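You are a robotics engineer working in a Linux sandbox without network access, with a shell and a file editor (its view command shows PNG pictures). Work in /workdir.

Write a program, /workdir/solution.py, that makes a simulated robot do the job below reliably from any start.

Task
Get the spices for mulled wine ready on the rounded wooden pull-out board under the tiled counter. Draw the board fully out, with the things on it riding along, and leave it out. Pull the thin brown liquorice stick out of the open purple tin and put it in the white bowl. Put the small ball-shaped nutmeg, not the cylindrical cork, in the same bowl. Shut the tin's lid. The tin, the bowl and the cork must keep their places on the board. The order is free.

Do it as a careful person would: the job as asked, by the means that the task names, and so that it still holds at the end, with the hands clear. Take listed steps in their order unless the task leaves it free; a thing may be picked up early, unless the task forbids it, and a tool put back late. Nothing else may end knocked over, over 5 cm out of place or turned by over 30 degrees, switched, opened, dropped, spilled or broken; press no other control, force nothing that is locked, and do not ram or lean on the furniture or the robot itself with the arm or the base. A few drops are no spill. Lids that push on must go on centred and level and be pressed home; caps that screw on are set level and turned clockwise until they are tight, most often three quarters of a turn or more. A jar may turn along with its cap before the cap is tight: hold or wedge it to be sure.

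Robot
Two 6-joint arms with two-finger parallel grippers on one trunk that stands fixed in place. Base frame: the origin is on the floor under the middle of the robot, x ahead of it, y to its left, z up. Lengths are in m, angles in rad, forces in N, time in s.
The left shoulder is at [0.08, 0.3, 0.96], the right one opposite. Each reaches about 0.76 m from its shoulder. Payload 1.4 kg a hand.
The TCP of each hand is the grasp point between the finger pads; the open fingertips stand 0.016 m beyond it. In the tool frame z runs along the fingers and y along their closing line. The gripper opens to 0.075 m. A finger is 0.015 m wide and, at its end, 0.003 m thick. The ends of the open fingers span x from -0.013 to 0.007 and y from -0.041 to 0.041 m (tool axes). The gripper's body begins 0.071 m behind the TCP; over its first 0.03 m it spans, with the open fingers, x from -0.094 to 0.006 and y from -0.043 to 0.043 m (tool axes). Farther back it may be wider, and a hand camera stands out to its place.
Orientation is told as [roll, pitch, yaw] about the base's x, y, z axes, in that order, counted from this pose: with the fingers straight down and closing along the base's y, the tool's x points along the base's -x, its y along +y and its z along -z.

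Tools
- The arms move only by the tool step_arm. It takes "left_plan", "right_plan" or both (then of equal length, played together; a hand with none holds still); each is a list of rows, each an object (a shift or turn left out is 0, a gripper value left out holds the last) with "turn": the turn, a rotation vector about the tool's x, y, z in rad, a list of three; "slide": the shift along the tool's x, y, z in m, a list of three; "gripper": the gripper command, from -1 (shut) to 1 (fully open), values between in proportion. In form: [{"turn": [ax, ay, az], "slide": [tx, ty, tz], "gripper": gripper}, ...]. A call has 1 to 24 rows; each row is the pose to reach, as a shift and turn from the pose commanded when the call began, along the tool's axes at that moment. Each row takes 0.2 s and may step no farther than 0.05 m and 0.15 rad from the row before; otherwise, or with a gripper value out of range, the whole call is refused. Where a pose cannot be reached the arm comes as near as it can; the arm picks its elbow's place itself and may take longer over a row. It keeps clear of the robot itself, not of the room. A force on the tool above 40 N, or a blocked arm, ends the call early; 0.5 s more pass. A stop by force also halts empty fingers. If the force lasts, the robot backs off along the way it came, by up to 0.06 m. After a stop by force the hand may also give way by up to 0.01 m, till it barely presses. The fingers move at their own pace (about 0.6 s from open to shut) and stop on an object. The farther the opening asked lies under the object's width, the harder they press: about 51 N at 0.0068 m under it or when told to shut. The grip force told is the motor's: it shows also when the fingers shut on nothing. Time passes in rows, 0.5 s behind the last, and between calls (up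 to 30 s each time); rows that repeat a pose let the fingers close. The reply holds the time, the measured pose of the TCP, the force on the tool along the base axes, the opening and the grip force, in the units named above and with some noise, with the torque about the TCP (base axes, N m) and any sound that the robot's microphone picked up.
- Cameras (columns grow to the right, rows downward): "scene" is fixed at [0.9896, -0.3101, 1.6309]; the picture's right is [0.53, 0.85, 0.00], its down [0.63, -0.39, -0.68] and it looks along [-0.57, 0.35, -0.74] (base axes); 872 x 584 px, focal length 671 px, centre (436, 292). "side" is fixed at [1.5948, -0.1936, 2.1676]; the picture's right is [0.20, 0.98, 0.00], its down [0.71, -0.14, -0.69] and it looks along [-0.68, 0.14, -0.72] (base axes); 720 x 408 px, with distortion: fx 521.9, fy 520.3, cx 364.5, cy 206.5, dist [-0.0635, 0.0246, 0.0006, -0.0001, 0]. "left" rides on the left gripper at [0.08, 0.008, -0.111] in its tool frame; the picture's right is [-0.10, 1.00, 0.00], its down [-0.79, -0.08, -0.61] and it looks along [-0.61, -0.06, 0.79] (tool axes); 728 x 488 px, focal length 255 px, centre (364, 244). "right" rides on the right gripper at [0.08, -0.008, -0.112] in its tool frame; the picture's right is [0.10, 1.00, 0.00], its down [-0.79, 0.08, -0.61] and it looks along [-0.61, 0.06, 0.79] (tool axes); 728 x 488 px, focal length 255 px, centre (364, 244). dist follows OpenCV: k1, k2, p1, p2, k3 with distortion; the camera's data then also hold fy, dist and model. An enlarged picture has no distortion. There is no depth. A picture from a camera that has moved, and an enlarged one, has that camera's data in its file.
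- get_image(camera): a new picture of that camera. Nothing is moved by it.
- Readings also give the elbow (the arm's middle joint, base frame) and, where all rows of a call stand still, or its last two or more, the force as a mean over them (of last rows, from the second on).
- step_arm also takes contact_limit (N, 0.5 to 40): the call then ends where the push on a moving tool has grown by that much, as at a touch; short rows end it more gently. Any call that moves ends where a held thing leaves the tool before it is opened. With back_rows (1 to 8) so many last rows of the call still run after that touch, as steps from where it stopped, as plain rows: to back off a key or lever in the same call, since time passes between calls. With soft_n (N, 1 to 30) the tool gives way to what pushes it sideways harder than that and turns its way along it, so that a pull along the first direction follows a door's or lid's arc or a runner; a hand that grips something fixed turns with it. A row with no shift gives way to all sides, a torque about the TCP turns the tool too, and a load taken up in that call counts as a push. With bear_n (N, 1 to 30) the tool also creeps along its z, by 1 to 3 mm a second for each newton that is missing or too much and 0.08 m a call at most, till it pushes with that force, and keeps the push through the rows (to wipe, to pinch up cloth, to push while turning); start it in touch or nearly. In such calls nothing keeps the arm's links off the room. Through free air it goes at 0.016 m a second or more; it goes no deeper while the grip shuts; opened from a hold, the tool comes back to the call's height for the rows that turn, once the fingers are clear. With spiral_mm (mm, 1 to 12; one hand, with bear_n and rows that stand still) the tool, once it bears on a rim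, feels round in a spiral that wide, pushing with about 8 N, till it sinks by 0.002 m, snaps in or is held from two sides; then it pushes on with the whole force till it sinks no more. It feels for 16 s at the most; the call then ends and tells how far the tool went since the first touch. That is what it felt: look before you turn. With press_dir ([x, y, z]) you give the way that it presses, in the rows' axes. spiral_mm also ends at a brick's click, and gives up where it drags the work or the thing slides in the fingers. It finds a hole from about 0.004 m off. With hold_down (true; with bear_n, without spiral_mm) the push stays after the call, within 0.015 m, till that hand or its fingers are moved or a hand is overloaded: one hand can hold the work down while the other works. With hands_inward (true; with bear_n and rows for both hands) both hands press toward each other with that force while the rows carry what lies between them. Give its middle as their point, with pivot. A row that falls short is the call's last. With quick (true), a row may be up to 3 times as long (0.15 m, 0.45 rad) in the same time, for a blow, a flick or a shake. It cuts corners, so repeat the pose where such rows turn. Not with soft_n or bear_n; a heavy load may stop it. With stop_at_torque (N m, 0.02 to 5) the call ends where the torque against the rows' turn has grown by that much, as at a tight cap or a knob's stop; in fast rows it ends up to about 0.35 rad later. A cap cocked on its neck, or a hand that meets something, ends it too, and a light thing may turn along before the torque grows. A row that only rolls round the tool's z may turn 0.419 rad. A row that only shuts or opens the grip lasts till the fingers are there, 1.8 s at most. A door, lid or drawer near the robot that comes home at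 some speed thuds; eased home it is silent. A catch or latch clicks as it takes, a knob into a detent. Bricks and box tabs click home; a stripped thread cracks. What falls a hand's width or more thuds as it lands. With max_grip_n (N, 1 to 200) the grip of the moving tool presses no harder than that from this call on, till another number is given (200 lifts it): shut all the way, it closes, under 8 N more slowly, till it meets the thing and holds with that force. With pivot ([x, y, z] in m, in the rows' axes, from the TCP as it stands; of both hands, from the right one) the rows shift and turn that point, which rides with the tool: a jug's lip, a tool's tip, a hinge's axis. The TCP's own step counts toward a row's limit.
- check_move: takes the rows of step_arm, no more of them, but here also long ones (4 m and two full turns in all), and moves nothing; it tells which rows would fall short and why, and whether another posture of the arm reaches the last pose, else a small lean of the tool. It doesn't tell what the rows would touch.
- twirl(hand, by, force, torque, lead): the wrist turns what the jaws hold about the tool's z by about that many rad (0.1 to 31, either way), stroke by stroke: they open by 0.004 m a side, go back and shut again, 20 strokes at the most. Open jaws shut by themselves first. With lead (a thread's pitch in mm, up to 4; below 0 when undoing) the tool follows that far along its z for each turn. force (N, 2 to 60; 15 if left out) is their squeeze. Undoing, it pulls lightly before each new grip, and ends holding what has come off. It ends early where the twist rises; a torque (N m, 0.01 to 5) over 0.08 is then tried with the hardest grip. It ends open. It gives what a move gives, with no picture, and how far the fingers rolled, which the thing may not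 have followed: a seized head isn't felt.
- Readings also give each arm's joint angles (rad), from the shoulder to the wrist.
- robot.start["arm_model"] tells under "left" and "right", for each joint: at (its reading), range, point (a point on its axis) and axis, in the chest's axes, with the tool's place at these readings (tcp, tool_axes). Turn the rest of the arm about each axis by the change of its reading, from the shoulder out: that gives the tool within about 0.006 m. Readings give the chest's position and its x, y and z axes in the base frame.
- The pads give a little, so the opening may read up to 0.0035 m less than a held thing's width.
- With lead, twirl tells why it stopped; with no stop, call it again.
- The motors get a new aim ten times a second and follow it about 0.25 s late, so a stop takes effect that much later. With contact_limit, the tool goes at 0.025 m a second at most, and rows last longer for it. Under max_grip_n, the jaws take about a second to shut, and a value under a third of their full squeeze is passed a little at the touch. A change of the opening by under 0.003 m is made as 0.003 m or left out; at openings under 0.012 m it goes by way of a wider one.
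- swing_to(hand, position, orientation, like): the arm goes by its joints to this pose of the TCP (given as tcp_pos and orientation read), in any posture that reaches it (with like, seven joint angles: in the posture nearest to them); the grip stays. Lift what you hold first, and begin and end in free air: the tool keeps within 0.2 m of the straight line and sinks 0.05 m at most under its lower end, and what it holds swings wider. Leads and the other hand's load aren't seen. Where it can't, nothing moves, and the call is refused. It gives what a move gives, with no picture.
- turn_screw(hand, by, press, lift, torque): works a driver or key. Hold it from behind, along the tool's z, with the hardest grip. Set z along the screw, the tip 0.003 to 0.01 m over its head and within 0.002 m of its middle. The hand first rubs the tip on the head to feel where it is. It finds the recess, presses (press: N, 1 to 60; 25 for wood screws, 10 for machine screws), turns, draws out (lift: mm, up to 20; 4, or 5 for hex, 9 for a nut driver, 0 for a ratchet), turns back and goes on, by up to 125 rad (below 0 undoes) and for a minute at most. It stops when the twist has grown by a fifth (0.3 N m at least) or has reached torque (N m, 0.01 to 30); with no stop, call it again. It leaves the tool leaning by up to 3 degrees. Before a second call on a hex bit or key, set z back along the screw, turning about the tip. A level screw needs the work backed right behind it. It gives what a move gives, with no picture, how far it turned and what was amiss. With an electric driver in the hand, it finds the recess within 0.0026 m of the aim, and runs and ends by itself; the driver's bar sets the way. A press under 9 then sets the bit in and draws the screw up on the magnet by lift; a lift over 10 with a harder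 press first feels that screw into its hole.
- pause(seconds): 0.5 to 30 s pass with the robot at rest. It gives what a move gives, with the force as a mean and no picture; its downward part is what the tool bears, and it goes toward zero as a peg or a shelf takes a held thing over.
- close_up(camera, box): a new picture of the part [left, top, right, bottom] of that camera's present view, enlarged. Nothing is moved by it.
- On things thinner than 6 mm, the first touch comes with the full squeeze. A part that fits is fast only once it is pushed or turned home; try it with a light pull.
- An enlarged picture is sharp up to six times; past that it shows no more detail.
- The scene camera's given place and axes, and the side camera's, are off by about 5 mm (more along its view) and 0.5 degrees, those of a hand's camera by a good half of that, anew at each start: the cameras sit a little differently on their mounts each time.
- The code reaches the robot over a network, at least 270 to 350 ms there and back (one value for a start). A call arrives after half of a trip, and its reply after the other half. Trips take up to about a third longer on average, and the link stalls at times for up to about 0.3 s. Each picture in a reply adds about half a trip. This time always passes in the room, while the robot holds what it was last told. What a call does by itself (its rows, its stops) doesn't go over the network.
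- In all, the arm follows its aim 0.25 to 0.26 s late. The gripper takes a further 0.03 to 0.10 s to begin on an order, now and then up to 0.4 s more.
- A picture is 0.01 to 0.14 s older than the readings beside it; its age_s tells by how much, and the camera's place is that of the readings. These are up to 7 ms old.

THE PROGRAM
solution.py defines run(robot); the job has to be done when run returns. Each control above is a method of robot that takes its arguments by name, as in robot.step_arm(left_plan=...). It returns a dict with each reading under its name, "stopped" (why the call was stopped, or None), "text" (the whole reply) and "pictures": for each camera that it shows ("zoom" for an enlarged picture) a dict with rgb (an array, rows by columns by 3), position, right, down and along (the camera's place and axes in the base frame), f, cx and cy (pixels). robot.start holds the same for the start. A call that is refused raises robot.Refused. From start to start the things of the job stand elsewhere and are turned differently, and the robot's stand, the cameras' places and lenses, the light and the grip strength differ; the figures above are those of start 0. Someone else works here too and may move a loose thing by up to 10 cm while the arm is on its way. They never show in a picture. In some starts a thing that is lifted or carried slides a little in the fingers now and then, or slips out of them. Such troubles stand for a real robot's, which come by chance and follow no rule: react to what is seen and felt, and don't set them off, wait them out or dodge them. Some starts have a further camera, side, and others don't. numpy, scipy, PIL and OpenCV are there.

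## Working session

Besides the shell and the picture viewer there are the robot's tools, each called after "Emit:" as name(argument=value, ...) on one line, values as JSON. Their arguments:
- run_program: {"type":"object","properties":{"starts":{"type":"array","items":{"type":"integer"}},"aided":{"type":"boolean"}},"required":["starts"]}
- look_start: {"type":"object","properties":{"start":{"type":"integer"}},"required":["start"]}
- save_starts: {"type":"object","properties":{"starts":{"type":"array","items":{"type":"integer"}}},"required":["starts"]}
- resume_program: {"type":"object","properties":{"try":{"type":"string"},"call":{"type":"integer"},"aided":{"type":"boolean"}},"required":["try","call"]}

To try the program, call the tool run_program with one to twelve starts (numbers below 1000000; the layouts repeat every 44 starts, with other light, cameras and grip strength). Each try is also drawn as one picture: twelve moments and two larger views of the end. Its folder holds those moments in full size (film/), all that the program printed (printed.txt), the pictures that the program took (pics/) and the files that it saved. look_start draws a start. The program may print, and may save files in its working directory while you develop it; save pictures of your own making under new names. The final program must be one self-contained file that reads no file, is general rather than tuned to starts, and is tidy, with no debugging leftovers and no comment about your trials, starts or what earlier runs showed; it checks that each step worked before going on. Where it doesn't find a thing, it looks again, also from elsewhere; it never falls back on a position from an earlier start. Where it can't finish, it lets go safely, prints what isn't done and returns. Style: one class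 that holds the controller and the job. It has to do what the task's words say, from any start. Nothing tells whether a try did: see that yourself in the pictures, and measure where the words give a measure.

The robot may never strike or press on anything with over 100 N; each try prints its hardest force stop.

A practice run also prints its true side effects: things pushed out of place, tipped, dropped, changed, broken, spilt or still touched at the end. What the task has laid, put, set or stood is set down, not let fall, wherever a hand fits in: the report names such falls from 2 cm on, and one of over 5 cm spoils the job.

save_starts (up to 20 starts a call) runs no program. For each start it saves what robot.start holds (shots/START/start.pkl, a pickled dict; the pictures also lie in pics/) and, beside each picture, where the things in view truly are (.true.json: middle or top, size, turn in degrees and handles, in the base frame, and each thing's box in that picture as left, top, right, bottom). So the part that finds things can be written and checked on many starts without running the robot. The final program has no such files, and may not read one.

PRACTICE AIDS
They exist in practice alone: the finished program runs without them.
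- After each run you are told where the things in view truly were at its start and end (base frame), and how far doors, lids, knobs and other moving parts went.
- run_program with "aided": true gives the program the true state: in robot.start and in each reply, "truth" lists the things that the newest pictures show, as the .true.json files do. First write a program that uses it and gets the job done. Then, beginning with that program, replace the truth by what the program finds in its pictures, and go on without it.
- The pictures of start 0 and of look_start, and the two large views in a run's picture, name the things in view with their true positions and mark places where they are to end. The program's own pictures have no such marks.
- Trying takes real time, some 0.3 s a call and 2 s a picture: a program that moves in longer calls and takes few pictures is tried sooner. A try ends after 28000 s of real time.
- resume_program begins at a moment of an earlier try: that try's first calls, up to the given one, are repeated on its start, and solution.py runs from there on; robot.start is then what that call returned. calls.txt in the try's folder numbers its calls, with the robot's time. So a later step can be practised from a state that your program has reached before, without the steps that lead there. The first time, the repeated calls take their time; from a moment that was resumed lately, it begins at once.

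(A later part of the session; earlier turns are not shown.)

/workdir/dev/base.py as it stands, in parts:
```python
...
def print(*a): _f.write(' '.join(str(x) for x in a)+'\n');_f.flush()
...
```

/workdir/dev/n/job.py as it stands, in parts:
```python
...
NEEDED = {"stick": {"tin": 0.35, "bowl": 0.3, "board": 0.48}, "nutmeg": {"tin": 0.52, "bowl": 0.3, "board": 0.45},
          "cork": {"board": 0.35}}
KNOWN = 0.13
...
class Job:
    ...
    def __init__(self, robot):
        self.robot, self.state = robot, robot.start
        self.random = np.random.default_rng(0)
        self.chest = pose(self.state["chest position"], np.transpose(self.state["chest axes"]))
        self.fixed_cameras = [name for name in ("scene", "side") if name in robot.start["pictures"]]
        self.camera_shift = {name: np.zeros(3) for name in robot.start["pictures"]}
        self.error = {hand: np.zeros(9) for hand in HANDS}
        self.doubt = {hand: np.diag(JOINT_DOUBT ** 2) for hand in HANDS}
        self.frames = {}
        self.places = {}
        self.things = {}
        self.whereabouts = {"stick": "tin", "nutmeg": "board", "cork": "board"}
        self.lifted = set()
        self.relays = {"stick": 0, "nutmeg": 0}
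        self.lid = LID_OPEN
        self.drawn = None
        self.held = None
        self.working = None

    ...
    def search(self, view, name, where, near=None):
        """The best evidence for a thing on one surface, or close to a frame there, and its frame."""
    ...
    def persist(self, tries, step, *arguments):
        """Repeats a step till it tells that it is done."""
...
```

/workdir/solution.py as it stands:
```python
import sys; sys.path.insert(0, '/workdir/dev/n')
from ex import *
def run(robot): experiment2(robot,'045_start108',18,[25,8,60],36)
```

```bash
cd /workdir; sed -n 830,1260p dev/n/job.py
```

```text
        if in_sight > 0.5:
            searches += [(where, None, needed - lenience * (where == "board")) for where, needed in NEEDED[name].items()
                         if where != "bowl" or name in self.lifted]
        finds = []
        for where, near, needed in searches:
            score, frame = self.search(view, name, where, near)
            if score > needed and not (where == "board" and self.mistakable(view, name, frame, score)):
                finds.append((score - needed, frame, where))
        if finds:
            _, self.things[name], self.whereabouts[name] = max(finds, key=lambda find: find[0])
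        elif in_sight > 0.85:
            self.things.pop(name, None)
        return bool(finds)

    def forget(self, name):
        """Forgets where a thing and all those outside the bowl lie, so that they are sought anew."""
        self.things = {other: frame for other, frame in self.things.items()
                       if other != name and self.whereabouts[other] == "bowl"}

    def mistakable(self, view, name, frame, score):
        """Whether a find may as well be another thing: a cork seen from straight above, a ball that fits a cork."""
        if name == "cork":
            return unit((view["frame"] - frame)[:3, 3])[2] > 0.975
        return name == "nutmeg" and self.search(view, "cork", "board", frame)[0] > score - 0.1

    def spot(self, name, cameras, lenience=0.0):
        """Looks for a thing with these cameras as they stand, and for the cork till that is found.

        From the fixed cameras' height the cork can look like a ball, so they seek the nutmeg only beside it.
        """
        for camera in cameras:
            anywhere = name not in self.things or "cork" not in self.things or self.whereabouts[name] == "board"
            around = np.vstack(self.parts("tin", "bowl", *["board"] * anywhere))
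            view = self.look(camera, around[apply(inv(self.frames["counter"]), around)[:, 0] > 0])
            if view is None:
                continue
            cork_known = "cork" in self.things or self.recognise(view, "cork")
            if (cork_known or name == "stick" or camera in HANDS) and self.recognise(view, name, lenience):
                return True
        return False

    def locate(self, name):
        """Finds a thing: as the cameras stand, then with the arms out of the way, then from close by.

        The more views have failed, the less evidence will do on the board.
        """
        if self.working and name in self.things and self.spot(name, [self.working]):
            return
        self.park()
        if self.spot(name, self.fixed_cameras):
            return
        tin = self.frames["tin"]
        likely = self.things[name][:3, 3] if name in self.things else tin[:3, 3] + 0.1 * tin[:3, 0] * (name == "nutmeg")
        targets = likely, tin[:3, 3], self.frames["bowl"][:3, 3]
        for failed, (target, hand, side) in enumerate(product(targets, HANDS, (0.0, 0.6, -0.6))):
            self.peer(hand, target, side)
            if self.spot(name, [hand], min(0.015 * failed, KNOWN)):
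                return
        self.forget(name)
        raise RuntimeError(f"the {name} is nowhere to be seen")

    def survey(self):
        """Takes the arms aside, and finds the tin, the bowl, the counter's edge and the board."""
        for hand in HANDS:
            self.centre_camera(hand)
            self.play(hand, [PARKED], 0.028)
        for camera in self.fixed_cameras:
            self.frames = {}
            view = self.picture(camera, grid((0.2, 0.9), (-0.6, 0.6), [BOARD_TOP]))
            purple = np.uint8((view["hues"][PURPLE] > 0.25) & view["clear"])
            _, _, sizes, centres = cv2.connectedComponentsWithStats(purple)
            if len(sizes) < 2:
                continue
            eye = view["frame"][:3, 3]
            ray = view["frame"][:3, :3] @ np.append(centres[1 + sizes[1:, -1].argmax()] - view["centre"], view["f"])
            middle = eye + ray * (BOARD_TOP + 0.06 - eye[2]) / ray[2] - 0.06 * Z
            around = pose(middle) @ turn(Z, np.arange(12) * np.pi / 6)
            if not (self.fit(view, "tin", around @ pose(-0.02 * X), (0.02, 0.02, 0.2))
                    and self.fit(view, "bowl", around @ pose(0.22 * X), (0.06, 0.06, 0.001))):
                continue
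            self.fit(view, "tin", [self.frames["tin"]], (0.01, 0.01, 0.1))
            guesses = self.frames["tin"] @ pose(np.outer([-0.08, -0.13], X))
            if not self.fit(view, "counter", guesses, (0.03, 0.001, 0.02), 0.25):
                continue
            middle = (inv(self.frames["counter"]) @ (self.frames["tin"] + self.frames["bowl"]) / 2)[1, 3]
            guesses = self.frames["counter"] @ pose(grid((0.02, 0.05, 0.1, 0.17), (middle - 0.04, middle + 0.04), [0]))
            if self.fit(view, "board", guesses, (0.03, 0.04, 0.001), 0.3):
                self.look("scene")
                self.places = {name: inv(self.frames["board"]) @ self.frames[name] for name in VESSELS}
                return True
        return False

    # The job

    def pull(self, hand, outward, room):
        """Pulls at the board in short steps. Gives how far the hand came and whether it met the stop."""
        start, moved = self.tool(hand)[:3, 3], [0.0, 0.0]
        for asked in np.arange(0.01, room + 0.1, 0.01):
            slide = self.tool(hand)[:3, :3].T @ outward * 0.01
            self.step(hand, [{"slide": (slide * share).tolist()} for share in (0.5, 1)])
            moved.append((self.tool(hand)[:3, 3] - start) @ outward)
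            if self.opening(hand) < BOARD_THICKNESS / 2:
                break
            if self.state["stopped"] or asked - moved[-1] > 0.05:
                return moved[-1], moved[-1] > room - 0.04
            if moved[-1] > room - 0.04 and asked > 0.025 and moved[-1] - moved[-3] < 0.01:
                return moved[-1], True
        return moved[-1], False

    def draw_board(self):
        """Tells whether the board is at its stop; if not, pinches its edge and pulls it there."""
        if self.drawn is not None:
            self.park()
            self.look("scene")
            back = (self.drawn - self.travels()).min()
            if back < 0.006:
                return True
            self.frames["board"], self.drawn = self.frames["board"] @ pose(-back * X), None
        hand, board = "right", self.frames["board"]
        outward, room = board[:3, 0], BOARD_OUT - (inv(self.frames["counter"]) @ board)[0, 3]
        self.spot("nutmeg", self.fixed_cameras)
        self.calibrate(hand)
        angle, swing, tilt, side = np.radians(grid(range(-30, 61, 5), range(-30, 31, 10), (0, 6, 12), (-90, 90))).T
        rim = np.c_[np.cos(angle), np.sin(angle)]
        normal = unit(np.c_[rim / BOARD_FRONT, 0 * angle])
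        inside = np.c_[rim * BOARD_FRONT, 0 * angle - BOARD_THICKNESS / 2] - 0.022 * normal
        heading = np.arctan2(-normal[:, 1], -normal[:, 0]) + swing
        grips = pose(inside) @ pointing(heading, np.pi / 2 - tilt) @ turn(Z, side)
        shifts = np.stack([0.07 * normal, 0 * normal, 0 * normal + (room + 0.02) * X, 0.06 * normal + room * X], 1)
        routes = board @ pose(shifts) @ grips[:, None]
        bonus = -0.015 * tilt - 0.005 * np.abs(swing) - 0.003 * np.abs(angle - 0.35)
        k = self.choose(hand, routes, bonus, FULLY_OPEN, 0.02, False)[1]
        if k is None:
            raise RuntimeError("the board's edge is out of reach")
        self.grip(hand, FULLY_OPEN)
        self.approach(hand, routes[k, 0])
        self.creep(hand, routes[k, 0], routes[k, 1])
        self.grip(hand, 0.0)
        moved, at_stop = self.pull(hand, outward, room)
        self.slide(hand, pose(-0.012 * outward * at_stop) @ self.tool(hand))
        self.grip(hand, FULLY_OPEN)
        self.slide(hand, pose(board[:3, :3] @ shifts[k, 0]) @ self.tool(hand))
        if self.ride(moved * outward) @ outward > moved - 0.02 and at_stop:
            self.drawn = self.travels()
        return self.drawn is not None

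    def travels(self):
        """How far the tin and the bowl are from the counter's edge."""
        return np.array([(inv(self.frames["counter"]) @ self.frames[name])[0, 3] for name in VESSELS])

    def ride(self, guess):
        """Measures how far the board has carried its things, and moves their models along."""
        tin, corners = self.frames["tin"], np.vstack(self.parts("tin", "bowl"))
        view = self.picture("scene", np.vstack([corners, corners + guess]))
        bowl = self.frames.pop("bowl")
        if not self.fit(view, "tin", pose(np.outer([1, 0.7, 0.35, 0], guess)) @ tin, (0.02, 0.008, 0.03)):
            self.frames["tin"] = pose(guess) @ tin
        shift = (self.frames["tin"] - tin)[:3, 3]
        self.frames.update(bowl=pose(shift) @ bowl, board=pose(shift) @ self.frames["board"])
        self.things = {name: pose(shift) @ frame for name, frame in self.things.items()}
        self.fit(view, "bowl", [self.frames["bowl"]], (0.01, 0.01, 0.001))
        return shift

    def hand_for(self, name):
        """The hand that takes a thing best, and if it can, straight on to the bowl."""
        merits = {}
        for hand in HANDS:
            merit, direct = self.prospect(hand, name, self.things[name], self.whereabouts[name])
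            merits[hand] = merit + 0.006 * (1 + self.relays[name]) * direct
        if max(merits.values()) == -np.inf:
            self.forget(name)
            raise RuntimeError(f"no hand can get at the {name}")
        return max(merits, key=merits.get)

    def hover(self, hand, name):
        """Brings the hand over a thing and looks at it again, till it lies as planned. Gives the way down."""
        where = self.whereabouts[name]
        for _ in range(4):
            planned = self.things[name]
            route = self.plan_grasp(hand, name, planned, where)[1]
            if route is None:
                break
            self.approach(hand, route[0])
            self.spot(name, [hand] + self.fixed_cameras)
            if name not in self.things or self.whereabouts[name] != where:
                break
            move = inv(planned) @ self.things[name]
            if norm(move[:3, 3] * [0.4 if name == "stick" else 1, 1, 1]) < 0.008 and abs(move[1, 0]) < 0.15:
                return pose((self.things[name] - planned)[:3, 3]) @ route
        raise RuntimeError(f"the {name} isn't where the {hand} hand can take it")

    def pick(self, name):
        """Sets the fingertips down on both sides of a thing, grips it and lifts it."""
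        hand = self.hand_for(name)
        self.calibrate(hand)
        self.grip(hand, OPENINGS[name])
        route = self.hover(hand, name)
        self.settle(hand, route[0])
        self.slide(hand, route[2])
        self.settle(hand, route[2], 0.0015)
        self.slide(hand, pose(0.005 * Z) @ route[3], pace=0.006)
        self.press(hand, 2)
        self.grip(hand, 0.0, 25)
        self.held = name, inv(route[3]) @ self.things.pop(name)
        self.check_hold(hand)
        self.lifted.add(name)
        self.slide(hand, route[0] @ inv(route[3]) @ self.tool(hand))
        self.settle(hand, route[0], 0.005)

    def check_hold(self, hand):
        name = self.held[0]
        if not 0.8 < self.opening(hand) / CAPSULES[name][1] < 3:
            self.held = None
            raise RuntimeError(f"the {hand} hand doesn't hold the {name}")

    def arrive(self, hand, tool):
        """Brings the tool to a pose over the board, and makes sure that the bowl still stands where it stood."""
        bowl = self.frames["bowl"]
        self.approach(hand, tool)
        self.look("scene")
        if norm((self.frames["bowl"] - bowl)[:3, 3]) > 0.015:
            raise RuntimeError("the bowl has been moved")
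        self.look(hand)
        self.settle(hand, tool, 0.003)

    def put_down(self, hand):
        """Sets the held thing down in the bowl or, if that is out of reach, on the board for the other hand."""
        self.check_hold(hand)
        (name, grasp), tool = self.held, self.tool(hand)
        merit, route, frame = self.plan_into_bowl(hand, name, tool @ grasp, tool)
        where = "bowl" if merit > (-0.006 if hand == "right" else 0.0) else "board"
        if where == "board":
            _, route, frame = self.plan_relay(hand, name, tool @ grasp, tool)
        if route is None:
            raise RuntimeError(f"no place to set the {name} down")
        self.arrive(hand, route[0])
        self.check_hold(hand)
        self.slide(hand, route[2])
        self.slide(hand, route[3], pace=0.006)
        self.settle(hand, route[3], 0.004)
        self.check_hold(hand)
        self.grip(hand, self.opening(hand) + 0.014)
        self.held, self.things[name], self.whereabouts[name] = None, frame, where
        self.relays[name] += where == "board"
        self.slide(hand, route[0])

    def bring(self, name, *goals):
        """Tells whether a thing is seen on one of these surfaces; if not, moves it on."""
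        if not self.held:
            self.locate(name)
            if self.whereabouts[name] in goals:
                return True
            self.pick(name)
        self.put_down(self.working)
        return False

    def see_lid(self):
        """Finds the tin anew, and the angle at which its lid's outline shows best. Tells whether it shows at all."""
        tin, lid = self.frames["tin"], self.lid
        view = self.picture("scene", apply(tin, rounded_box(TIN_HALF + 0.05, (0, 0.17))))
        for widely, angles in ((False, (0, 15, 30, 50, 70, 90, 110)), (True, (0, 110))):
            fits = [(0, lid, tin)]
            for self.lid in np.radians(angles):
                self.frames["tin"] = tin
                if self.seek(view, "tin") if widely else self.fit(view, "tin", [tin], (0.012, 0.012, 0.08)):
                    points, normals, hues = self.edges(view, "tin")
                    drop, seen = contrast(view, project(view, points), normals, hues, 3)
                    merit = (np.clip(drop, 0, 0.3) - 0.13)[seen].sum() * (1.3 if self.lid == lid else 1)
                    fits.append((merit, self.lid, self.frames["tin"]))
            merit, self.lid, self.frames["tin"] = max(fits, key=lambda fit: fit[0])
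            if merit > 0:
                return True
        return False

    def shut_lid(self):
        """Tells whether the lid is seen to be shut; if not, guides it down with the shut fingers."""
        self.park()
        seen = self.see_lid()
        if self.lid == 0:
            return seen
        lid = self.lid
        arc = turn(Y, np.linspace(lid, 0, 9)) @ pose([-0.075, 0, LID_THICKNESS + 0.003])
        tips = (self.frames["tin"] @ pose(HINGE) @ arc)[:, :3, 3]
        tips = np.vstack([tips[0] + 0.04 * self.lid_frame()[:3, 2], tips])
        swing, tilt = grid(np.linspace(-0.6, 0.6, 9), np.radians([48, 55, 62, 69])).T
        axes = pose(axes=self.frames["tin"][:3, :3]) @ pointing(np.pi + swing, tilt) @ pose(-0.016 * Z)
        routes, bonus = pose(tips) @ axes[:, None], -0.005 * np.abs(swing) - 0.01 * np.abs(tilt - 0.96)
        self.lid = 0.0
        hand, k = self.choose_hand(routes[:, :-1], bonus, 0.0)
        self.lid = lid
        if k is None:
            raise RuntimeError("the lid is out of reach")
        self.calibrate(hand)
        self.grip(hand, 0.0)
        self.approach(hand, routes[k, 0])
        self.slide(hand, *routes[k, 1:], pace=0.008)
        self.press(hand, 3)
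        self.lid = 0.0
        self.slide(hand, pose(0.07 * Z) @ self.tool(hand))
        return False

    def keep_bowl(self):
        """Tells whether the bowl is seen in its place on the board; if not, pinches its rim and slides it back."""
        self.park()
        self.look("scene")
        tin_way, way = ((self.frames["board"] @ self.places[name] - self.frames[name])[:3, 3] for name in VESSELS)
        if min(norm(way), norm(way - tin_way)) < 0.035:
            return True
        angle, side, tilt = np.radians(grid(range(0, 360, 15), (-90, 90), range(0, 51, 10))).T
        rim = pose(self.frames["bowl"][:3, 3]) @ turn(Z, angle) @ pose(BOWL_PINCH) @ turn(Y, BOWL_FLARE)
        above, tools = rim @ pose(0.05 * Z) @ pointing(side, tilt), rim @ pointing(side, tilt)
        routes = np.stack([above, tools, pose(way) @ tools, pose(way) @ above], 1)
        hand, k = self.choose_hand(routes, 0.005 * np.abs(tools[:, :3, 1] @ unit(way)) - 0.005 * tilt, OPENINGS["bowl"])
        if k is None:
            raise RuntimeError("the bowl's rim is out of reach")
        self.calibrate(hand)
        self.grip(hand, OPENINGS["bowl"])
        self.arrive(hand, routes[k, 0])
        self.creep(hand, routes[k, 0], routes[k, 1])
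        self.grip(hand, 0.0, 25)
        self.creep(hand, self.tool(hand), pose(way) @ self.tool(hand))
        self.grip(hand, OPENINGS["bowl"])
        self.frames["bowl"] = pose(way) @ self.frames["bowl"]
        self.things.update({name: pose(way) @ frame for name, frame in self.things.items()
                            if self.whereabouts[name] == "bowl"})
        self.slide(hand, routes[k, 3])
        return False

    def back_off(self):
        """Draws an empty working hand back from whatever it has met."""
        hand = self.working
        if self.held and self.opening(hand) < 0.8 * CAPSULES[self.held[0]][1]:
            self.held = None
        if hand and not self.held:
            self.grip(hand, min(self.opening(hand) + 0.02, FULLY_OPEN))
            self.step(hand, [{"slide": [0, 0, -0.01 * row]} for row in range(1, 6)])

    def let_go(self):
        """Lowers a thing that is still held till it touches, and opens the hand."""
        if self.held:
            hand = self.working
            down, height = -self.tool(hand)[2, :3], self.tool(hand)[2, 3] - BOARD_TOP - 0.012
            rows = [{"slide": (down * depth).tolist()} for depth in np.linspace(0, height, 24)]
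            self.step(hand, rows, contact_limit=15)
            self.held = None
            self.back_off()

    def withdraw(self):
        """Takes the hands clear, and tells whether the tin and the bowl have kept their places on the board."""
        self.park()
        self.look("scene")
        moves = [inv(self.frames["board"] @ place) @ self.frames[name] for name, place in self.places.items()]
        return all(norm(move[:3, 3]) < 0.05 and norm(turn_vector(move)) < 0.5 for move in moves)

    def persist(self, tries, step, *arguments):
        """Repeats a step till it tells that it is done."""
        for _ in range(tries):
            try:
                if step(*arguments):
                    return True
            except (RuntimeError, self.robot.Refused) as trouble:
                print(trouble)
                self.back_off()
        self.let_go()
        return False

    def run(self):
        """Goes through the job twice: the second round finds that each part still holds, or mends it."""
        if not self.persist(3, self.survey):
            print("Nothing done: the tin, the bowl and the board were not found.")
            return
        done = {"lid shut": False}
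        for _ in range(2):
            done["board out"] = self.persist(4, self.draw_board)
            self.persist(3, self.keep_bowl)
            if self.persist(8, self.bring, "stick", "board", "bowl"):
                done["lid shut"] = self.persist(5, self.shut_lid)
            for name in ("nutmeg", "stick"):
                done[f"{name} in the bowl"] = self.persist(8, self.bring, name, "bowl")
        done["hands clear, tin and bowl in place"] = self.persist(3, self.withdraw)
        missing = [goal for goal, reached in done.items() if not reached]
        print("Not done: " + "; ".join(missing) if missing else "Done.")


def run(robot):
    Job(robot).run()
```

```bash
cd /workdir/dev/n; cat ev9.py; echo ------; cat rep.py; echo ------; cat wrap.py; echo ------; cat stub.py; echo -----; cat lg.py; ls /workdir/runs | tail -40; df -h /workdir | tail -1
```

```text
# cork finds in the logged views: cork score, ball score there, what it truly is
from rep import *
import os
out=[]
for r in sorted(sum((glob.glob('/workdir/runs/'+p) for p in sys.argv[2:]),[])):
    fs=sorted(glob.glob(r+'/v*.pkl'))
    if len(fs)<8:continue
    ds=[pickle.load(open(f,'rb')) for f in fs]
    def rel(d,n):return np.array(d['T'][n]['centre'][:2])+(d['T']['pull-out board'].get('now',.05)-.05)*np.array([1,1])/2**.5
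    n=0
    for f,d in zip(fs,ds):
        if 'spot' not in d['caller'] or 'nutmeg' not in d['T'] or 'pull-out board' not in d['T']:continue
        if d['job']['whereabouts']['nutmeg']!='board' or 'nutmeg' not in d['fresh']:continue
        j,_=load(f);j.things={k:v for k,v in j.things.items() if k=='stick'}
        v=j.look(d['camera'],d['around'])
        if v is None:continue
        sc,fr=j.search(v,'cork','board');b=j.search(v,'nutmeg','board',fr)[0]
        isnut=norm(fr[:2,3]-d['T']['nutmeg']['centre'][:2])<.04
        ray=unit(fr[:3,3]-v['frame'][:3,3])
        out.append((r[14:],f[-7:-4],d['camera'],sc,b,isnut,np.degrees(np.arccos(-ray[2])),(inv(j.frames['tin'])@fr)[:2,3]))
pickle.dump(out,open(sys.argv[1],'wb'))
------
# replay helpers
from job import *
import job,pickle,sys,glob,copy
from core import mont
np.set_printoptions(precision=1,suppress=True,linewidth=220)
class Rob:
    Refused=KeyError
    def __init__(s,d):
        s.start=copy.deepcopy(d['start'])
        for c,p in s.start['pictures'].items(): p['rgb']=np.zeros(p['rgb'],np.uint8)
        s.pic=dict(d['pic'],rgb=cv2.imdecode(d['pic']['rgb'],1))
    def get_image(s,camera):return dict(pictures={camera:s.pic})
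    def close_up(s,camera,box):return dict(pictures=dict(zoom=s.pic))
def load(f,cls=Job):
    d=pickle.load(open(f,'rb'));j=cls(Rob(d));j.state=d['state']
    for k,v in d['job'].items():setattr(j,k,v)
    return j,d
def wire(im,v,parts,c=(0,255,0)):
    for p in parts:
        p=p[(p-v['frame'][:3,3])@v['frame'][:3,2]>.005]
        if len(p)>2:cv2.polylines(im,[cv2.convexHull(np.round(project(v,p)).astype(np.int32))],True,c,1)
    return im
def bgr(p):return np.ascontiguousarray(p['rgb'][...,::-1]).copy()
------
# practice wrapper: logs what job.py does, saves views for replay
import sys,pickle,copy,time,traceback,builtins
import numpy as np, cv2
import job
from job import *
np.set_printoptions(precision=1,suppress=True,linewidth=200)
NAMES={'stick':'liquorice root','nutmeg':'nutmeg'}
class Proxy:
    def __init__(s,r): s.r=r;s.start=r.start;s.Refused=r.Refused;s.T={};s.n=0;s.note(r.start)
    def note(s,o):
        s.fresh=set()
        tr=o.get('truth') or []
        tr=tr['things'] if isinstance(tr,dict) else tr
        for t in tr: s.T[t['name']]=t;s.fresh.add(t['name'])
        if o.get('pictures'): s.pics=o['pictures']
    def __getattr__(s,k):
        f=getattr(s.r,k)
        def g(**a):
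            o=f(**a);s.n+=1;s.note(o);return o
        return g
class Logged(Job):
    def __init__(s,r):
        s.f=open('log.txt','w',buffering=1);s.k=0;s.depth=0;Job.__init__(s,Proxy(r));job.print=lambda *a:(s.log('PRINT',*a),builtins.print(*a))
    def log(s,*a): print('%3d %5.1f'%(s.robot.n,s.state['time_s']),' '*s.depth,*a,file=s.f)
    def off(s):
        T=s.robot.T
        return np.r_[s.frames['tin'][:2,3]-T['sweet tin']['centre'][:2],0] if 'sweet tin' in T and 'tin' in s.frames else np.zeros(3)
    def step(s,hand,rows,**o):
        Job.step(s,hand,rows,**o);st=s.state
        x=[l[:200] for l in st['text'].split('\n') if 'heard' in l or 'reach' in l or 'short' in l]
        if st['stopped'] or x: s.log('!!',hand,st['stopped'],x,'F',np.array(st[hand+'_force']))
    def grip(s,hand,o,force=200):
        Job.grip(s,hand,o,force);s.log('grip',hand,'%.3f -> %.4f'%(o,s.opening(hand)),'F',np.array(s.state[hand+'_force']))
    def slide(s,hand,*tools,**k):
        Job.slide(s,hand,*tools,**k);m=(s.tool(hand)-tools[-1])[:3,3]*1e3
        if s.verbose:s.log('slide miss',m,'F',np.array(s.state[hand+'_force']))
    verbose=False
    def travel(s,hand,goal):
        q0=s.joints(hand);rec=[];pl=s.play;s.play=lambda h,p,pc:(rec.append(p),pl(h,p,pc))
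        try:Job.travel(s,hand,goal)
        finally: del s.play
        pickle.dump(dict(hand=hand,q0=q0,path=rec[0],job={k:getattr(s,k) for k in('error','frames','things','lid','held')},opening=s.opening(hand)),open('path%03d.pkl'%s.robot.n,'wb'))
        g=s.clearance(hand,rec[0],s.opening(hand));m=(s.tool(hand)-s.chain(hand,goal)[0])[:3,3]*1e3
        if s.held or g.min()<.025 or norm(m)>12:s.log('travel',hand,'gap %.0f (ends %.0f %.0f)'%(g.min()*1e3,g[0]*1e3,g[-1]*1e3),'miss',m)
    def align(s,*a):
        r=Job.align(s,*a);s.al=r;return r
    def picture(s,camera,around=None):
        before=copy.deepcopy({k:getattr(s,k) for k in('camera_shift','error','doubt','frames','things','whereabouts','lid','held','working')})
        v=Job.picture(s,camera,around);p=s.robot.pics;p=dict(p.get('zoom') or p[camera]);p['rgb']=cv2.imencode('.png',p['rgb'])[1]
        s.k+=1;v['id']=s.k
        pickle.dump(dict(camera=camera,around=around,pic=p,job=before,state={k:x for k,x in s.state.items() if k!='pictures'},T=s.robot.T,fresh=s.robot.fresh,caller=[f.name for f in traceback.extract_stack() if f.filename.endswith('job.py')],
            start={k:({c:{a:(b if a!='rgb' else b.shape) for a,b in q.items()} for c,q in x.items()} if k=='pictures' else x) for k,x in s.robot.start.items()}),open('v%03d.pkl'%s.k,'wb'))
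        return v
    def look(s,camera,around=None):
        t=s.tool(camera) if camera in HANDS else s.frames['tin'].copy()
        v=Job.look(s,camera,around)
        if camera in HANDS:
            n=s.tool(camera);s.log('look#%d'%s.k,camera,'%d/%d'%s.al[2:],'OK' if v['matched'] else 'NOMATCH','d',(n-t)[:3,3]*1e3,np.degrees(turn_vector(n@inv(t))),'err',np.degrees(s.error[camera][:6]),s.error[camera][6:]*1e3)
        else:s.log('look#%d'%s.k,camera,'%d/%d'%s.al[2:],v is not None,'dtin',(s.frames['tin']-t)[:2,3]*1e3,'off',s.off()[:2]*1e3)
        return v
    def press(s,hand,force):
        a=s.tool(hand);Job.press(s,hand,force);b=s.tool(hand)
        s.log('press',force,'d',(b-a)[:3,3]*1e3,'tips %.1f'%(1e3*apply(b,np.vstack(finger_blocks(s.opening(hand))[:2]))[:,2].min()),'F',np.array(s.state[hand+'_force']))
    def hover(s,hand,name):
        s.route=Job.hover(s,hand,name);return s.route
    def check_hold(s,hand):
        if getattr(s,'route',None) is not None:
            s.log('grasp miss',(inv(s.route[3])@s.tool(hand))[:3,3]*1e3,np.degrees(turn_vector(inv(s.route[3])@s.tool(hand))));s.route=None
        Job.check_hold(s,hand)
    def recognise(s,view,name,*a):
        s.sr=[];r=Job.recognise(s,view,name,*a);T=s.robot.T;t=T.get(NAMES.get(name,name));e=''
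        if r and t:
            f=s.things[name];e='err %s'%((f[:3,3]-t['centre']-s.off())*1e3).round()+(' dyaw %.0f'%((np.degrees(np.arctan2(f[1,0],f[0,0]))-t['yaw']+90)%180-90) if name=='stick' else '')
        s.log('  rec',name,s.whereabouts[name] if r else 'NO',' '.join(s.sr),e,'' if NAMES.get(name,name) in s.robot.fresh else '(unseen)');return r
    def search(s,view,name,where,near=None):
        sc,f=Job.search(s,view,name,where,near);s.sr.append('%s:%.2f'%(where[:3] if near is None else 'near'+name[0],sc));return sc,f
    def xsearch(s,view,name,where,near=None):
        sc,f=Job.search(s,view,name,where,near);T=s.robot.T;t=T.get(NAMES.get(name)) or next((x for k,x in T.items() if name in k),None)
        e=''
        if t: e='err %s'%((f[:3,3]-t['centre']-s.off())*1e3)+(' dyaw %.0f'%((np.degrees(np.arctan2(f[1,0],f[0,0]))-t['yaw']+90)%180-90) if name=='stick' else '')
        s.log('  search' if near is None else '  near',name,where,'%.2f'%sc,e or (f[:3,3]*1e3).round());return sc,f
    def see_lid(s):
        a=Job.see_lid(s);s.log('lid#%d'%s.k,round(np.degrees(s.lid)) if a else 'UNSEEN',s.robot.T.get('sweet tin lid',{}).get('now'));return a
    def pull(s,*a):
        r=Job.pull(s,*a);s.log('pull',r,'room %.3f'%a[2],'F',np.array(s.state['right_force']));return r
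    def ride(s,g):
        r=Job.ride(s,g);s.log('ride#%d'%s.k,r*1e3,g*1e3,s.robot.T.get('pull-out board',{}).get('now'));return r
    def plan_grasp(s,hand,name,frame,where):
        r=Job.plan_grasp(s,hand,name,frame,where)
        if not s.quiet:s.log('plan',hand,name,where,'%.0f'%(r[0]*1e3),'' if r[1] is None else 'tilt %.0f'%np.degrees(np.arccos(-r[1][-1][2,2])))
        return r
    quiet=False
    def plan_relay(s,*a):
        s.quiet=True;r=Job.plan_relay(s,*a);s.quiet=False;s.log('relay %.0f'%(r[0]*1e3));return r
    def plan_into_bowl(s,*a):
        r=Job.plan_into_bowl(s,*a);s.log('bowlplan',a[0],'%.0f'%(r[0]*1e3));return r
def traced(n):
    def f(s,*a):
        s.log('>',n,*[x for x in a if isinstance(x,str)]);s.depth+=1
        try:return getattr(Job,n)(s,*a)
        finally:s.depth-=1
    setattr(Logged,n,f)
for n in 'keep_bowl draw_board pick put_down locate shut_lid back_off let_go'.split():traced(n)
def run(robot):
    j=Logged(robot);t=time.process_time()
    try:j.run()
    except Exception:
        j.log(traceback.format_exc());raise
    j.log('cpu %.0f'%(time.process_time()-t))

class Assisted(Logged):
    """practice only: wrong detections are replaced by the truth; extra pictures are taken"""
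    def true(s,name):
        tn=NAMES.get(name,name)
        if tn not in s.robot.fresh: return None
        t=s.robot.T[tn];f=pose(np.array(t['centre'])+s.off())
        f=f@turn(Z,np.radians(t['yaw'])) if name=='stick' else f@turn(Y,np.pi/2*(name=='cork'))
        p=f[:3,3];w='bowl' if norm((p-s.frames['bowl'][:3,3])[:2])<.055 else 'tin' if (np.abs((inv(s.frames['tin'])@f)[:2,3])<TIN_HALF).all() else 'board'
        return f,w
    def recognise(s,view,name,*a):
        r=Logged.recognise(s,view,name,*a);t=s.true(name)
        if r and t is not None and not(norm((inv(t[0])@s.things[name])[:3,3]*[.4 if name=='stick' else 1,1,.3])<(.03 if t[1]=='bowl' else .02) and s.whereabouts[name]==t[1]):
            s.log('WRONG',name)
        return r
def run_assisted(robot):
    j=Assisted(robot);t=time.process_time()
    try:j.run()
    except Exception:
        j.log(traceback.format_exc());raise
    j.log('cpu %.0f'%(time.process_time()-t))

class Dropper(Assisted):
    """practice only: the fingers open once or twice on the way, to try the recovery"""
    def __init__(s,r):
        Assisted.__init__(s,r);g=np.random.default_rng(int(abs(sum(r.start['left_force']+r.start['right_torque']))*1e4))
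        s.due={'stick':g.integers(1,8),'nutmeg':g.integers(1,7)}
    def step(s,hand,rows,**o):
        if s.held and 'slide' in rows[0] and len(rows)>1:
            n=s.held[0];s.due[n]-=1
            if s.due[n]==0:
                Assisted.step(s,hand,rows[:max(1,len(rows)//2)],**o)
                s.log('PRINT DROP',n,'from %.0f'%((s.tool(hand)[2,3]-.8)*1e3))
                Job.step(s,hand,[{'gripper':2*(s.opening(hand)+.012)/.075-1}]);Job.step(s,hand,[{'gripper':-1}],max_grip_n=25)
                s.state['stopped']='the thing left the tool';return
        Assisted.step(s,hand,rows,**o)
def run_dropping(robot):
    j=Dropper(robot);t=time.process_time()
    try:j.run()
    except Exception:
        j.log(traceback.format_exc());raise
    j.log('cpu %.0f'%(time.process_time()-t))

class Stop(Exception):pass
class Watcher(Assisted):
    """practice only: the tin's true place after each call of the first pick"""
    watch=False
    def hover(s,hand,name):
        r=Assisted.hover(s,hand,name);s.watch=True;s.goal=r[3];s.t0=None;s.peek(hand)
        s.log('gaps',s.clearance(hand,s.solve(hand,r,s.joints(hand))[0],s.opening(hand),True)*1e3);return r
    def peek(s,hand):
        s.robot.close_up(camera='scene',box=[0,0,872,584]);t=s.robot.T['sweet tin'];c=np.array(t['centre'])
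        if s.t0 is None:s.t0=c
        R=s.frames['tin'][:3,:3].T
        s.log('   tin',R@(c-s.t0)*1e3,t['yaw'],'tool',R@(s.tool(hand)-s.goal)[:3,3]*1e3,np.degrees(turn_vector(inv(s.goal)@s.tool(hand))),'F',R@np.array(s.state[hand+'_force']),'gap %.0f'%(1e3*s.clearance(hand,s.joints(hand),s.opening(hand),True)),[f.name for f in traceback.extract_stack() if f.filename.endswith('job.py')][-3:])
    def step(s,hand,rows,**o):
        Assisted.step(s,hand,rows,**o)
        if s.watch:s.peek(hand)
    def put_down(s,hand):raise Stop
def run_watching(robot):
    j=Watcher(robot)
    try:j.run()
    except Stop:pass

def resumed(robot,run,first,last,cls=None):
    """practice only: a job with the state of an earlier try's view"""
    cls=cls or Assisted
    a=pickle.load(open('/workdir/runs/%s/v%03d.pkl'%(run,first),'rb'));d=pickle.load(open('/workdir/runs/%s/v%03d.pkl'%(run,last),'rb'))
    now=robot.start;st=d['start']
    for p in st['pictures'].values():p['rgb']=np.zeros(p['rgb'],np.uint8)
    class R:
        start=st;Refused=robot.Refused
        def __getattr__(s,k):return getattr(robot,k)
    j=cls(R());j.state=dict(d['state'],**{k:v for k,v in now.items() if k!='pictures'})
    for k,v in d['job'].items():setattr(j,k,v)
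    f=a['job']['frames'];j.places={n:inv(f['board'])@f[n] for n in('tin','bowl')}
    return j
------
import sys; sys.path.insert(0, '/workdir/dev/n')
from wrap import run_assisted as run
-----
# short digest of run logs
import sys,glob,re
for pat in sys.argv[1:]:
  for r in sorted(glob.glob('/workdir/runs/'+pat),key=lambda p:(p.split('_')[0],int(p.split('start')[-1]))):
    L=open(r+'/log.txt').read().split('\n');o=[]
    for l in L:
        t=l[10:].strip();n=l[:3].strip()
        if t.startswith('press'):
            m=re.match(r'press (\d+) d \[(.*?)\] tips (\S+)',t);o.append('p%s(%s,dz%s)'%(m[1],m[3],m[2].split()[-1]))
        elif t.startswith('> pick'):o.append('| '+t[7:10])
        elif t.startswith('grip') and ' 0.000 ->' in t:o.append(t[5].upper()+'%.0f'%(1e3*float(t.split()[4])))
        elif t.startswith('relay'):o.append(t.replace(' ',''))
        elif t.startswith('lid#'):o.append('lid'+'/'.join(t.split()[1:]))
        elif t.startswith(('PRINT','WRONG','Traceback')):o.append('**%s %s**'%(n,t.replace('PRINT ','')[:70]))
        elif t.startswith('!!') and 'None' not in t:o.append('**%s %s**'%(n,t[:60]))
        elif 'thud' in t:o.append('thud')
        elif 'NOMATCH' in t:o.append('nomatch@'+n)
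        elif t.startswith('rec') and ' NO ' in t and 'unseen' not in t:o.append('no-%s@%s'%(t[4:7],n))
    print(r.split('/')[-1],L[-2][4:9],' '.join(o))
034_start75
035_start62
036_start62
037_start62
038_start62
039_start62
040_start62
041_start62
042_start62
043_start62
044_start88
044_start89
044_start90
044_start91
044_start92
044_start93
044_start94
044_start95
044_start96
044_start97
044_start98
044_start99
045_start100
045_start101
045_start102
045_start103
045_start104
045_start105
045_start106
045_start107
045_start108
045_start109
045_start110
045_start99
046_start108
047_start108
048_start108
049_start108
050_start108
051_start108
/dev/vda        252G  9.0G   73G  12% /
```

```bash
cd /workdir/dev/n; cat > ev10.py <<'E'
# scores of the stick's search in the tin, from the logs
import glob,re,sys,numpy as np
pos,neg=[],[]
for r in sorted(sum((glob.glob('/workdir/runs/'+p) for p in sys.argv[1:]),[])):
    try:L=open(r+'/log.txt').read().split('\n')
    except Exception:continue
    intin=True;cur=None;cam=None;shut=False
    for l in L:
        t=l[10:].strip()
        if t.startswith('> pick'):cur=t.split()[2]
        if t.startswith('look#'):cam=t.split()[1]
        if t.startswith('lid#') and t.split()[1]=='0':shut=True
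        if t.startswith('grip') and ' 0.000 ->' in t and cur=='stick' and float(t.split()[4])>.004:intin=False
        if t.startswith('rec stick'):
            m=re.search(r' tin:(-?\d\.\d+)',t)
            if m:(pos if intin else neg).append((float(m[1]),r.split('/')[-1],l[:3],cam,shut,t[10:110]))
pos.sort();neg.sort(reverse=True)
print(len(pos),len(neg))
for c in('scene','side','left','right'):
    p=np.array([x[0] for x in pos if x[3]==c]);n=np.array([x[0] for x in neg if x[3]==c])
    print(c,len(p),np.percentile(p,[0,5,25,50]).round(2) if len(p) else '',len(n),np.percentile(n,[50,95,99,100]).round(2) if len(n) else '')
for x in [x for x in pos if x[0]>.05][:25]:print('P',x)
for x in neg[:12]:print('N',x)
E
python3 ev10.py '03[0-4]_*' '04[45]_*'
```

```text
128 296
scene 57 [0.27 0.37 0.44 0.47] 136 [0.   0.22 0.57 0.6 ]
side 2 [0.29 0.29 0.3  0.3 ] 8 [0.02 0.15 0.19 0.2 ]
left 48 [0.   0.   0.38 0.48] 59 [0.   0.32 0.5  0.58]
right 21 [0.   0.   0.   0.03] 93 [0.   0.08 0.11 0.11]
P (0.15, '034_start68', ' 69', 'left', False, 'NO tin:0.15 boa:0.28')
P (0.27, '034_start68', ' 52', 'scene', False, 'NO tin:0.27 boa:0.25')
P (0.29, '034_start68', ' 53', 'side', False, 'NO tin:0.29 boa:0.44')
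P (0.32, '045_start106', ' 53', 'side', False, 'NO tin:0.32 boa:0.21')
P (0.34, '034_start115', ' 62', 'right', False, 'tin nears:0.33 tin:0.34 boa:0.05 err [ 6. -7.  0.] dyaw 4')
P (0.34, '045_start106', ' 52', 'scene', False, 'NO tin:0.34 boa:0.26')
P (0.37, '030_start47', ' 64', 'left', False, 'tin nears:0.37 tin:0.37 boa:0.17 err [ 4. -3.  0.] dyaw 0')
P (0.37, '045_start102', ' 53', 'scene', False, 'tin tin:0.37 boa:0.35 err [-4.  4.  0.] dyaw -3')
P (0.37, '045_start106', '128', 'scene', False, 'tin tin:0.37 boa:0.26 err [-3.  5.  0.] dyaw 2')
P (0.38, '034_start65', ' 63', 'left', False, 'tin nears:0.38 tin:0.38 boa:0.19 err [ 5. -4.  0.] dyaw 0')
P (0.38, '034_start70', ' 51', 'scene', False, 'tin tin:0.38 boa:0.25 err [-1.  0.  0.] dyaw -2')
P (0.38, '045_start106', '139', 'scene', False, 'tin nears:0.38 tin:0.38 boa:0.30 err [-2.  5.  0.] dyaw 2')
P (0.38, '045_start109', ' 64', 'left', False, 'tin nears:0.38 tin:0.38 boa:0.13 err [ 3. -4.  0.] dyaw 2')
P (0.39, '030_start50', ' 64', 'left', False, 'tin nears:0.39 tin:0.39 boa:0.20 err [ 2. -3.  0.] dyaw 2')
P (0.4, '030_start44', ' 50', 'scene', False, 'tin tin:0.40 boa:0.26 err [-1.  4.  0.] dyaw 2')
P (0.4, '033_start73', ' 63', 'left', False, 'tin nears:0.39 tin:0.40 boa:0.21 err [ 6. -3.  0.] dyaw 2')
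P (0.4, '034_start65', ' 52', 'scene', False, 'tin tin:0.40 boa:0.20 err [-4.  5.  0.] dyaw -2')
P (0.41, '030_start52', ' 53', 'scene', False, 'tin tin:0.41 boa:0.16 err [-3.  3.  0.] dyaw -2')
P (0.41, '044_start88', ' 52', 'scene', False, 'tin tin:0.41 boa:0.23 err [-2.  4.  0.] dyaw -1')
P (0.41, '044_start91', ' 88', 'left', False, 'tin nears:0.41 tin:0.41 boa:0.14 err [ 2. -2.  0.] dyaw 1')
P (0.41, '044_start97', ' 53', 'scene', False, 'tin tin:0.41 boa:0.32 err [-5.  7.  0.] dyaw -5')
P (0.43, '034_start70', ' 62', 'left', False, 'tin nears:0.42 tin:0.43 boa:0.12 err [ 4. -2.  0.] dyaw 1')
P (0.43, '044_start95', ' 51', 'scene', False, 'tin tin:0.43 boa:0.25 err [-3.  2.  0.] dyaw 0')
P (0.43, '045_start103', ' 51', 'scene', False, 'tin tin:0.43 boa:0.11 err [-7.  7.  0.] dyaw -3')
P (0.44, '033_start115', ' 50', 'scene', False, 'tin tin:0.44 boa:0.21 err [-1.  1.  0.] dyaw -3')
N (0.6, '030_start47', ' 91', 'scene', False, 'tin nears:0.60 tin:0.60 bow:-0.29 boa:0.28 err [-1.  4.  0.] dyaw 0')
N (0.59, '030_start47', ' 83', 'scene', False, 'tin tin:0.59 bow:-0.35 boa:0.24 err [-2.  5.  0.] dyaw -0')
N (0.58, '030_start56', ' 83', 'left', False, 'tin nears:0.59 tin:0.58 bow:0.00 boa:0.28 err [3. 1. 0.] dyaw 1')
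N (0.52, '030_start56', ' 76', 'scene', False, 'tin tin:0.52 bow:-0.08 boa:0.18 err [2. 3. 0.] dyaw 2')
N (0.52, '030_start52', ' 84', 'scene', False, 'tin tin:0.52 bow:-0.22 boa:0.16 err [-4.  4.  0.] dyaw -3')
N (0.45, '044_start95', ' 78', 'left', False, 'board nears:0.60 tin:0.45 bow:0.00 boa:0.60 err [-3.  0.  0.] dyaw 1')
N (0.37, '034_start51', ' 82', 'left', False, 'board nears:0.60 tin:0.37 bow:0.00 boa:0.60 err [1. 2. 0.] dyaw 1')
N (0.31, '030_start47', '113', 'left', False, 'board nears:0.60 tin:0.31 bow:0.00 boa:0.60 err [-3.  1.  0.] dyaw -0')
N (0.28, '030_start48', ' 85', 'scene', False, 'board tin:0.28 bow:-0.23 boa:0.52 err [1. 5. 0.] dyaw -1')
N (0.24, '030_start58', ' 88', 'scene', False, 'NO tin:0.24 bow:-0.11 boa:0.46')
N (0.22, '030_start59', ' 82', 'scene', False, 'NO tin:0.22 bow:-0.10 boa:0.18')
N (0.22, '030_start50', ' 87', 'scene', False, 'board tin:0.22 bow:-0.13 boa:0.54 err [-4.  4.  0.] dyaw -1')
```

```bash
cd /workdir/dev/n; python3 - <<'E'
s=open('job.py').read()
def rep(a,b):
    global s
    assert s.count(a)==1,a
    s=s.replace(a,b)
rep('''        self.lifted = set()
''','''        self.laid = {}  # For each thing that has been lifted: where it was then set down, if it was.
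''')
rep('''            searches += [(where, None, needed - lenience * (where == "board")) for where, needed in NEEDED[name].items()
                         if where != "bowl" or name in self.lifted]
''','''            lifted = name in self.laid
            less = {"tin": KNOWN * (name == "stick" and not lifted), "bowl": 0, "board": lenience}
            searches += [(where, None, needed - less[where]) for where, needed in NEEDED[name].items()
                         if where != "bowl" or lifted]
''')
rep('''        self.lifted.add(name)
''','''        self.laid[name] = None
''')
rep('''        self.held, self.things[name], self.whereabouts[name] = None, frame, where
''','''        self.held, self.things[name] = None, frame
        self.whereabouts[name] = self.laid[name] = where
''')
rep('''                done[f"{name} in the bowl"] = self.persist(8, self.bring, name, "bowl")
''','''                done[f"{name} in the bowl"] = self.persist(8, self.bring, name, "bowl")
                done[f"{name} set down there, not let fall"] = self.laid.get(name) == "bowl"
''')
open('job.py','w').write(s)
E
cp job.py job_v11.py; grep -n "lifted" job.py wrap.py ex.py; awk 'length>120' job.py; cp stub.py /workdir/solution.py; cat /workdir/solution.py; python3 -c "import job"
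```

```text
job.py:239:        self.laid = {}  # For each thing that has been lifted: where it was then set down, if it was.
job.py:831:            lifted = name in self.laid
job.py:832:            less = {"tin": KNOWN * (name == "stick" and not lifted), "bowl": 0, "board": lenience}
job.py:834:                         if where != "bowl" or lifted]
import sys; sys.path.insert(0, '/workdir/dev/n')
from wrap import run_assisted as run
```

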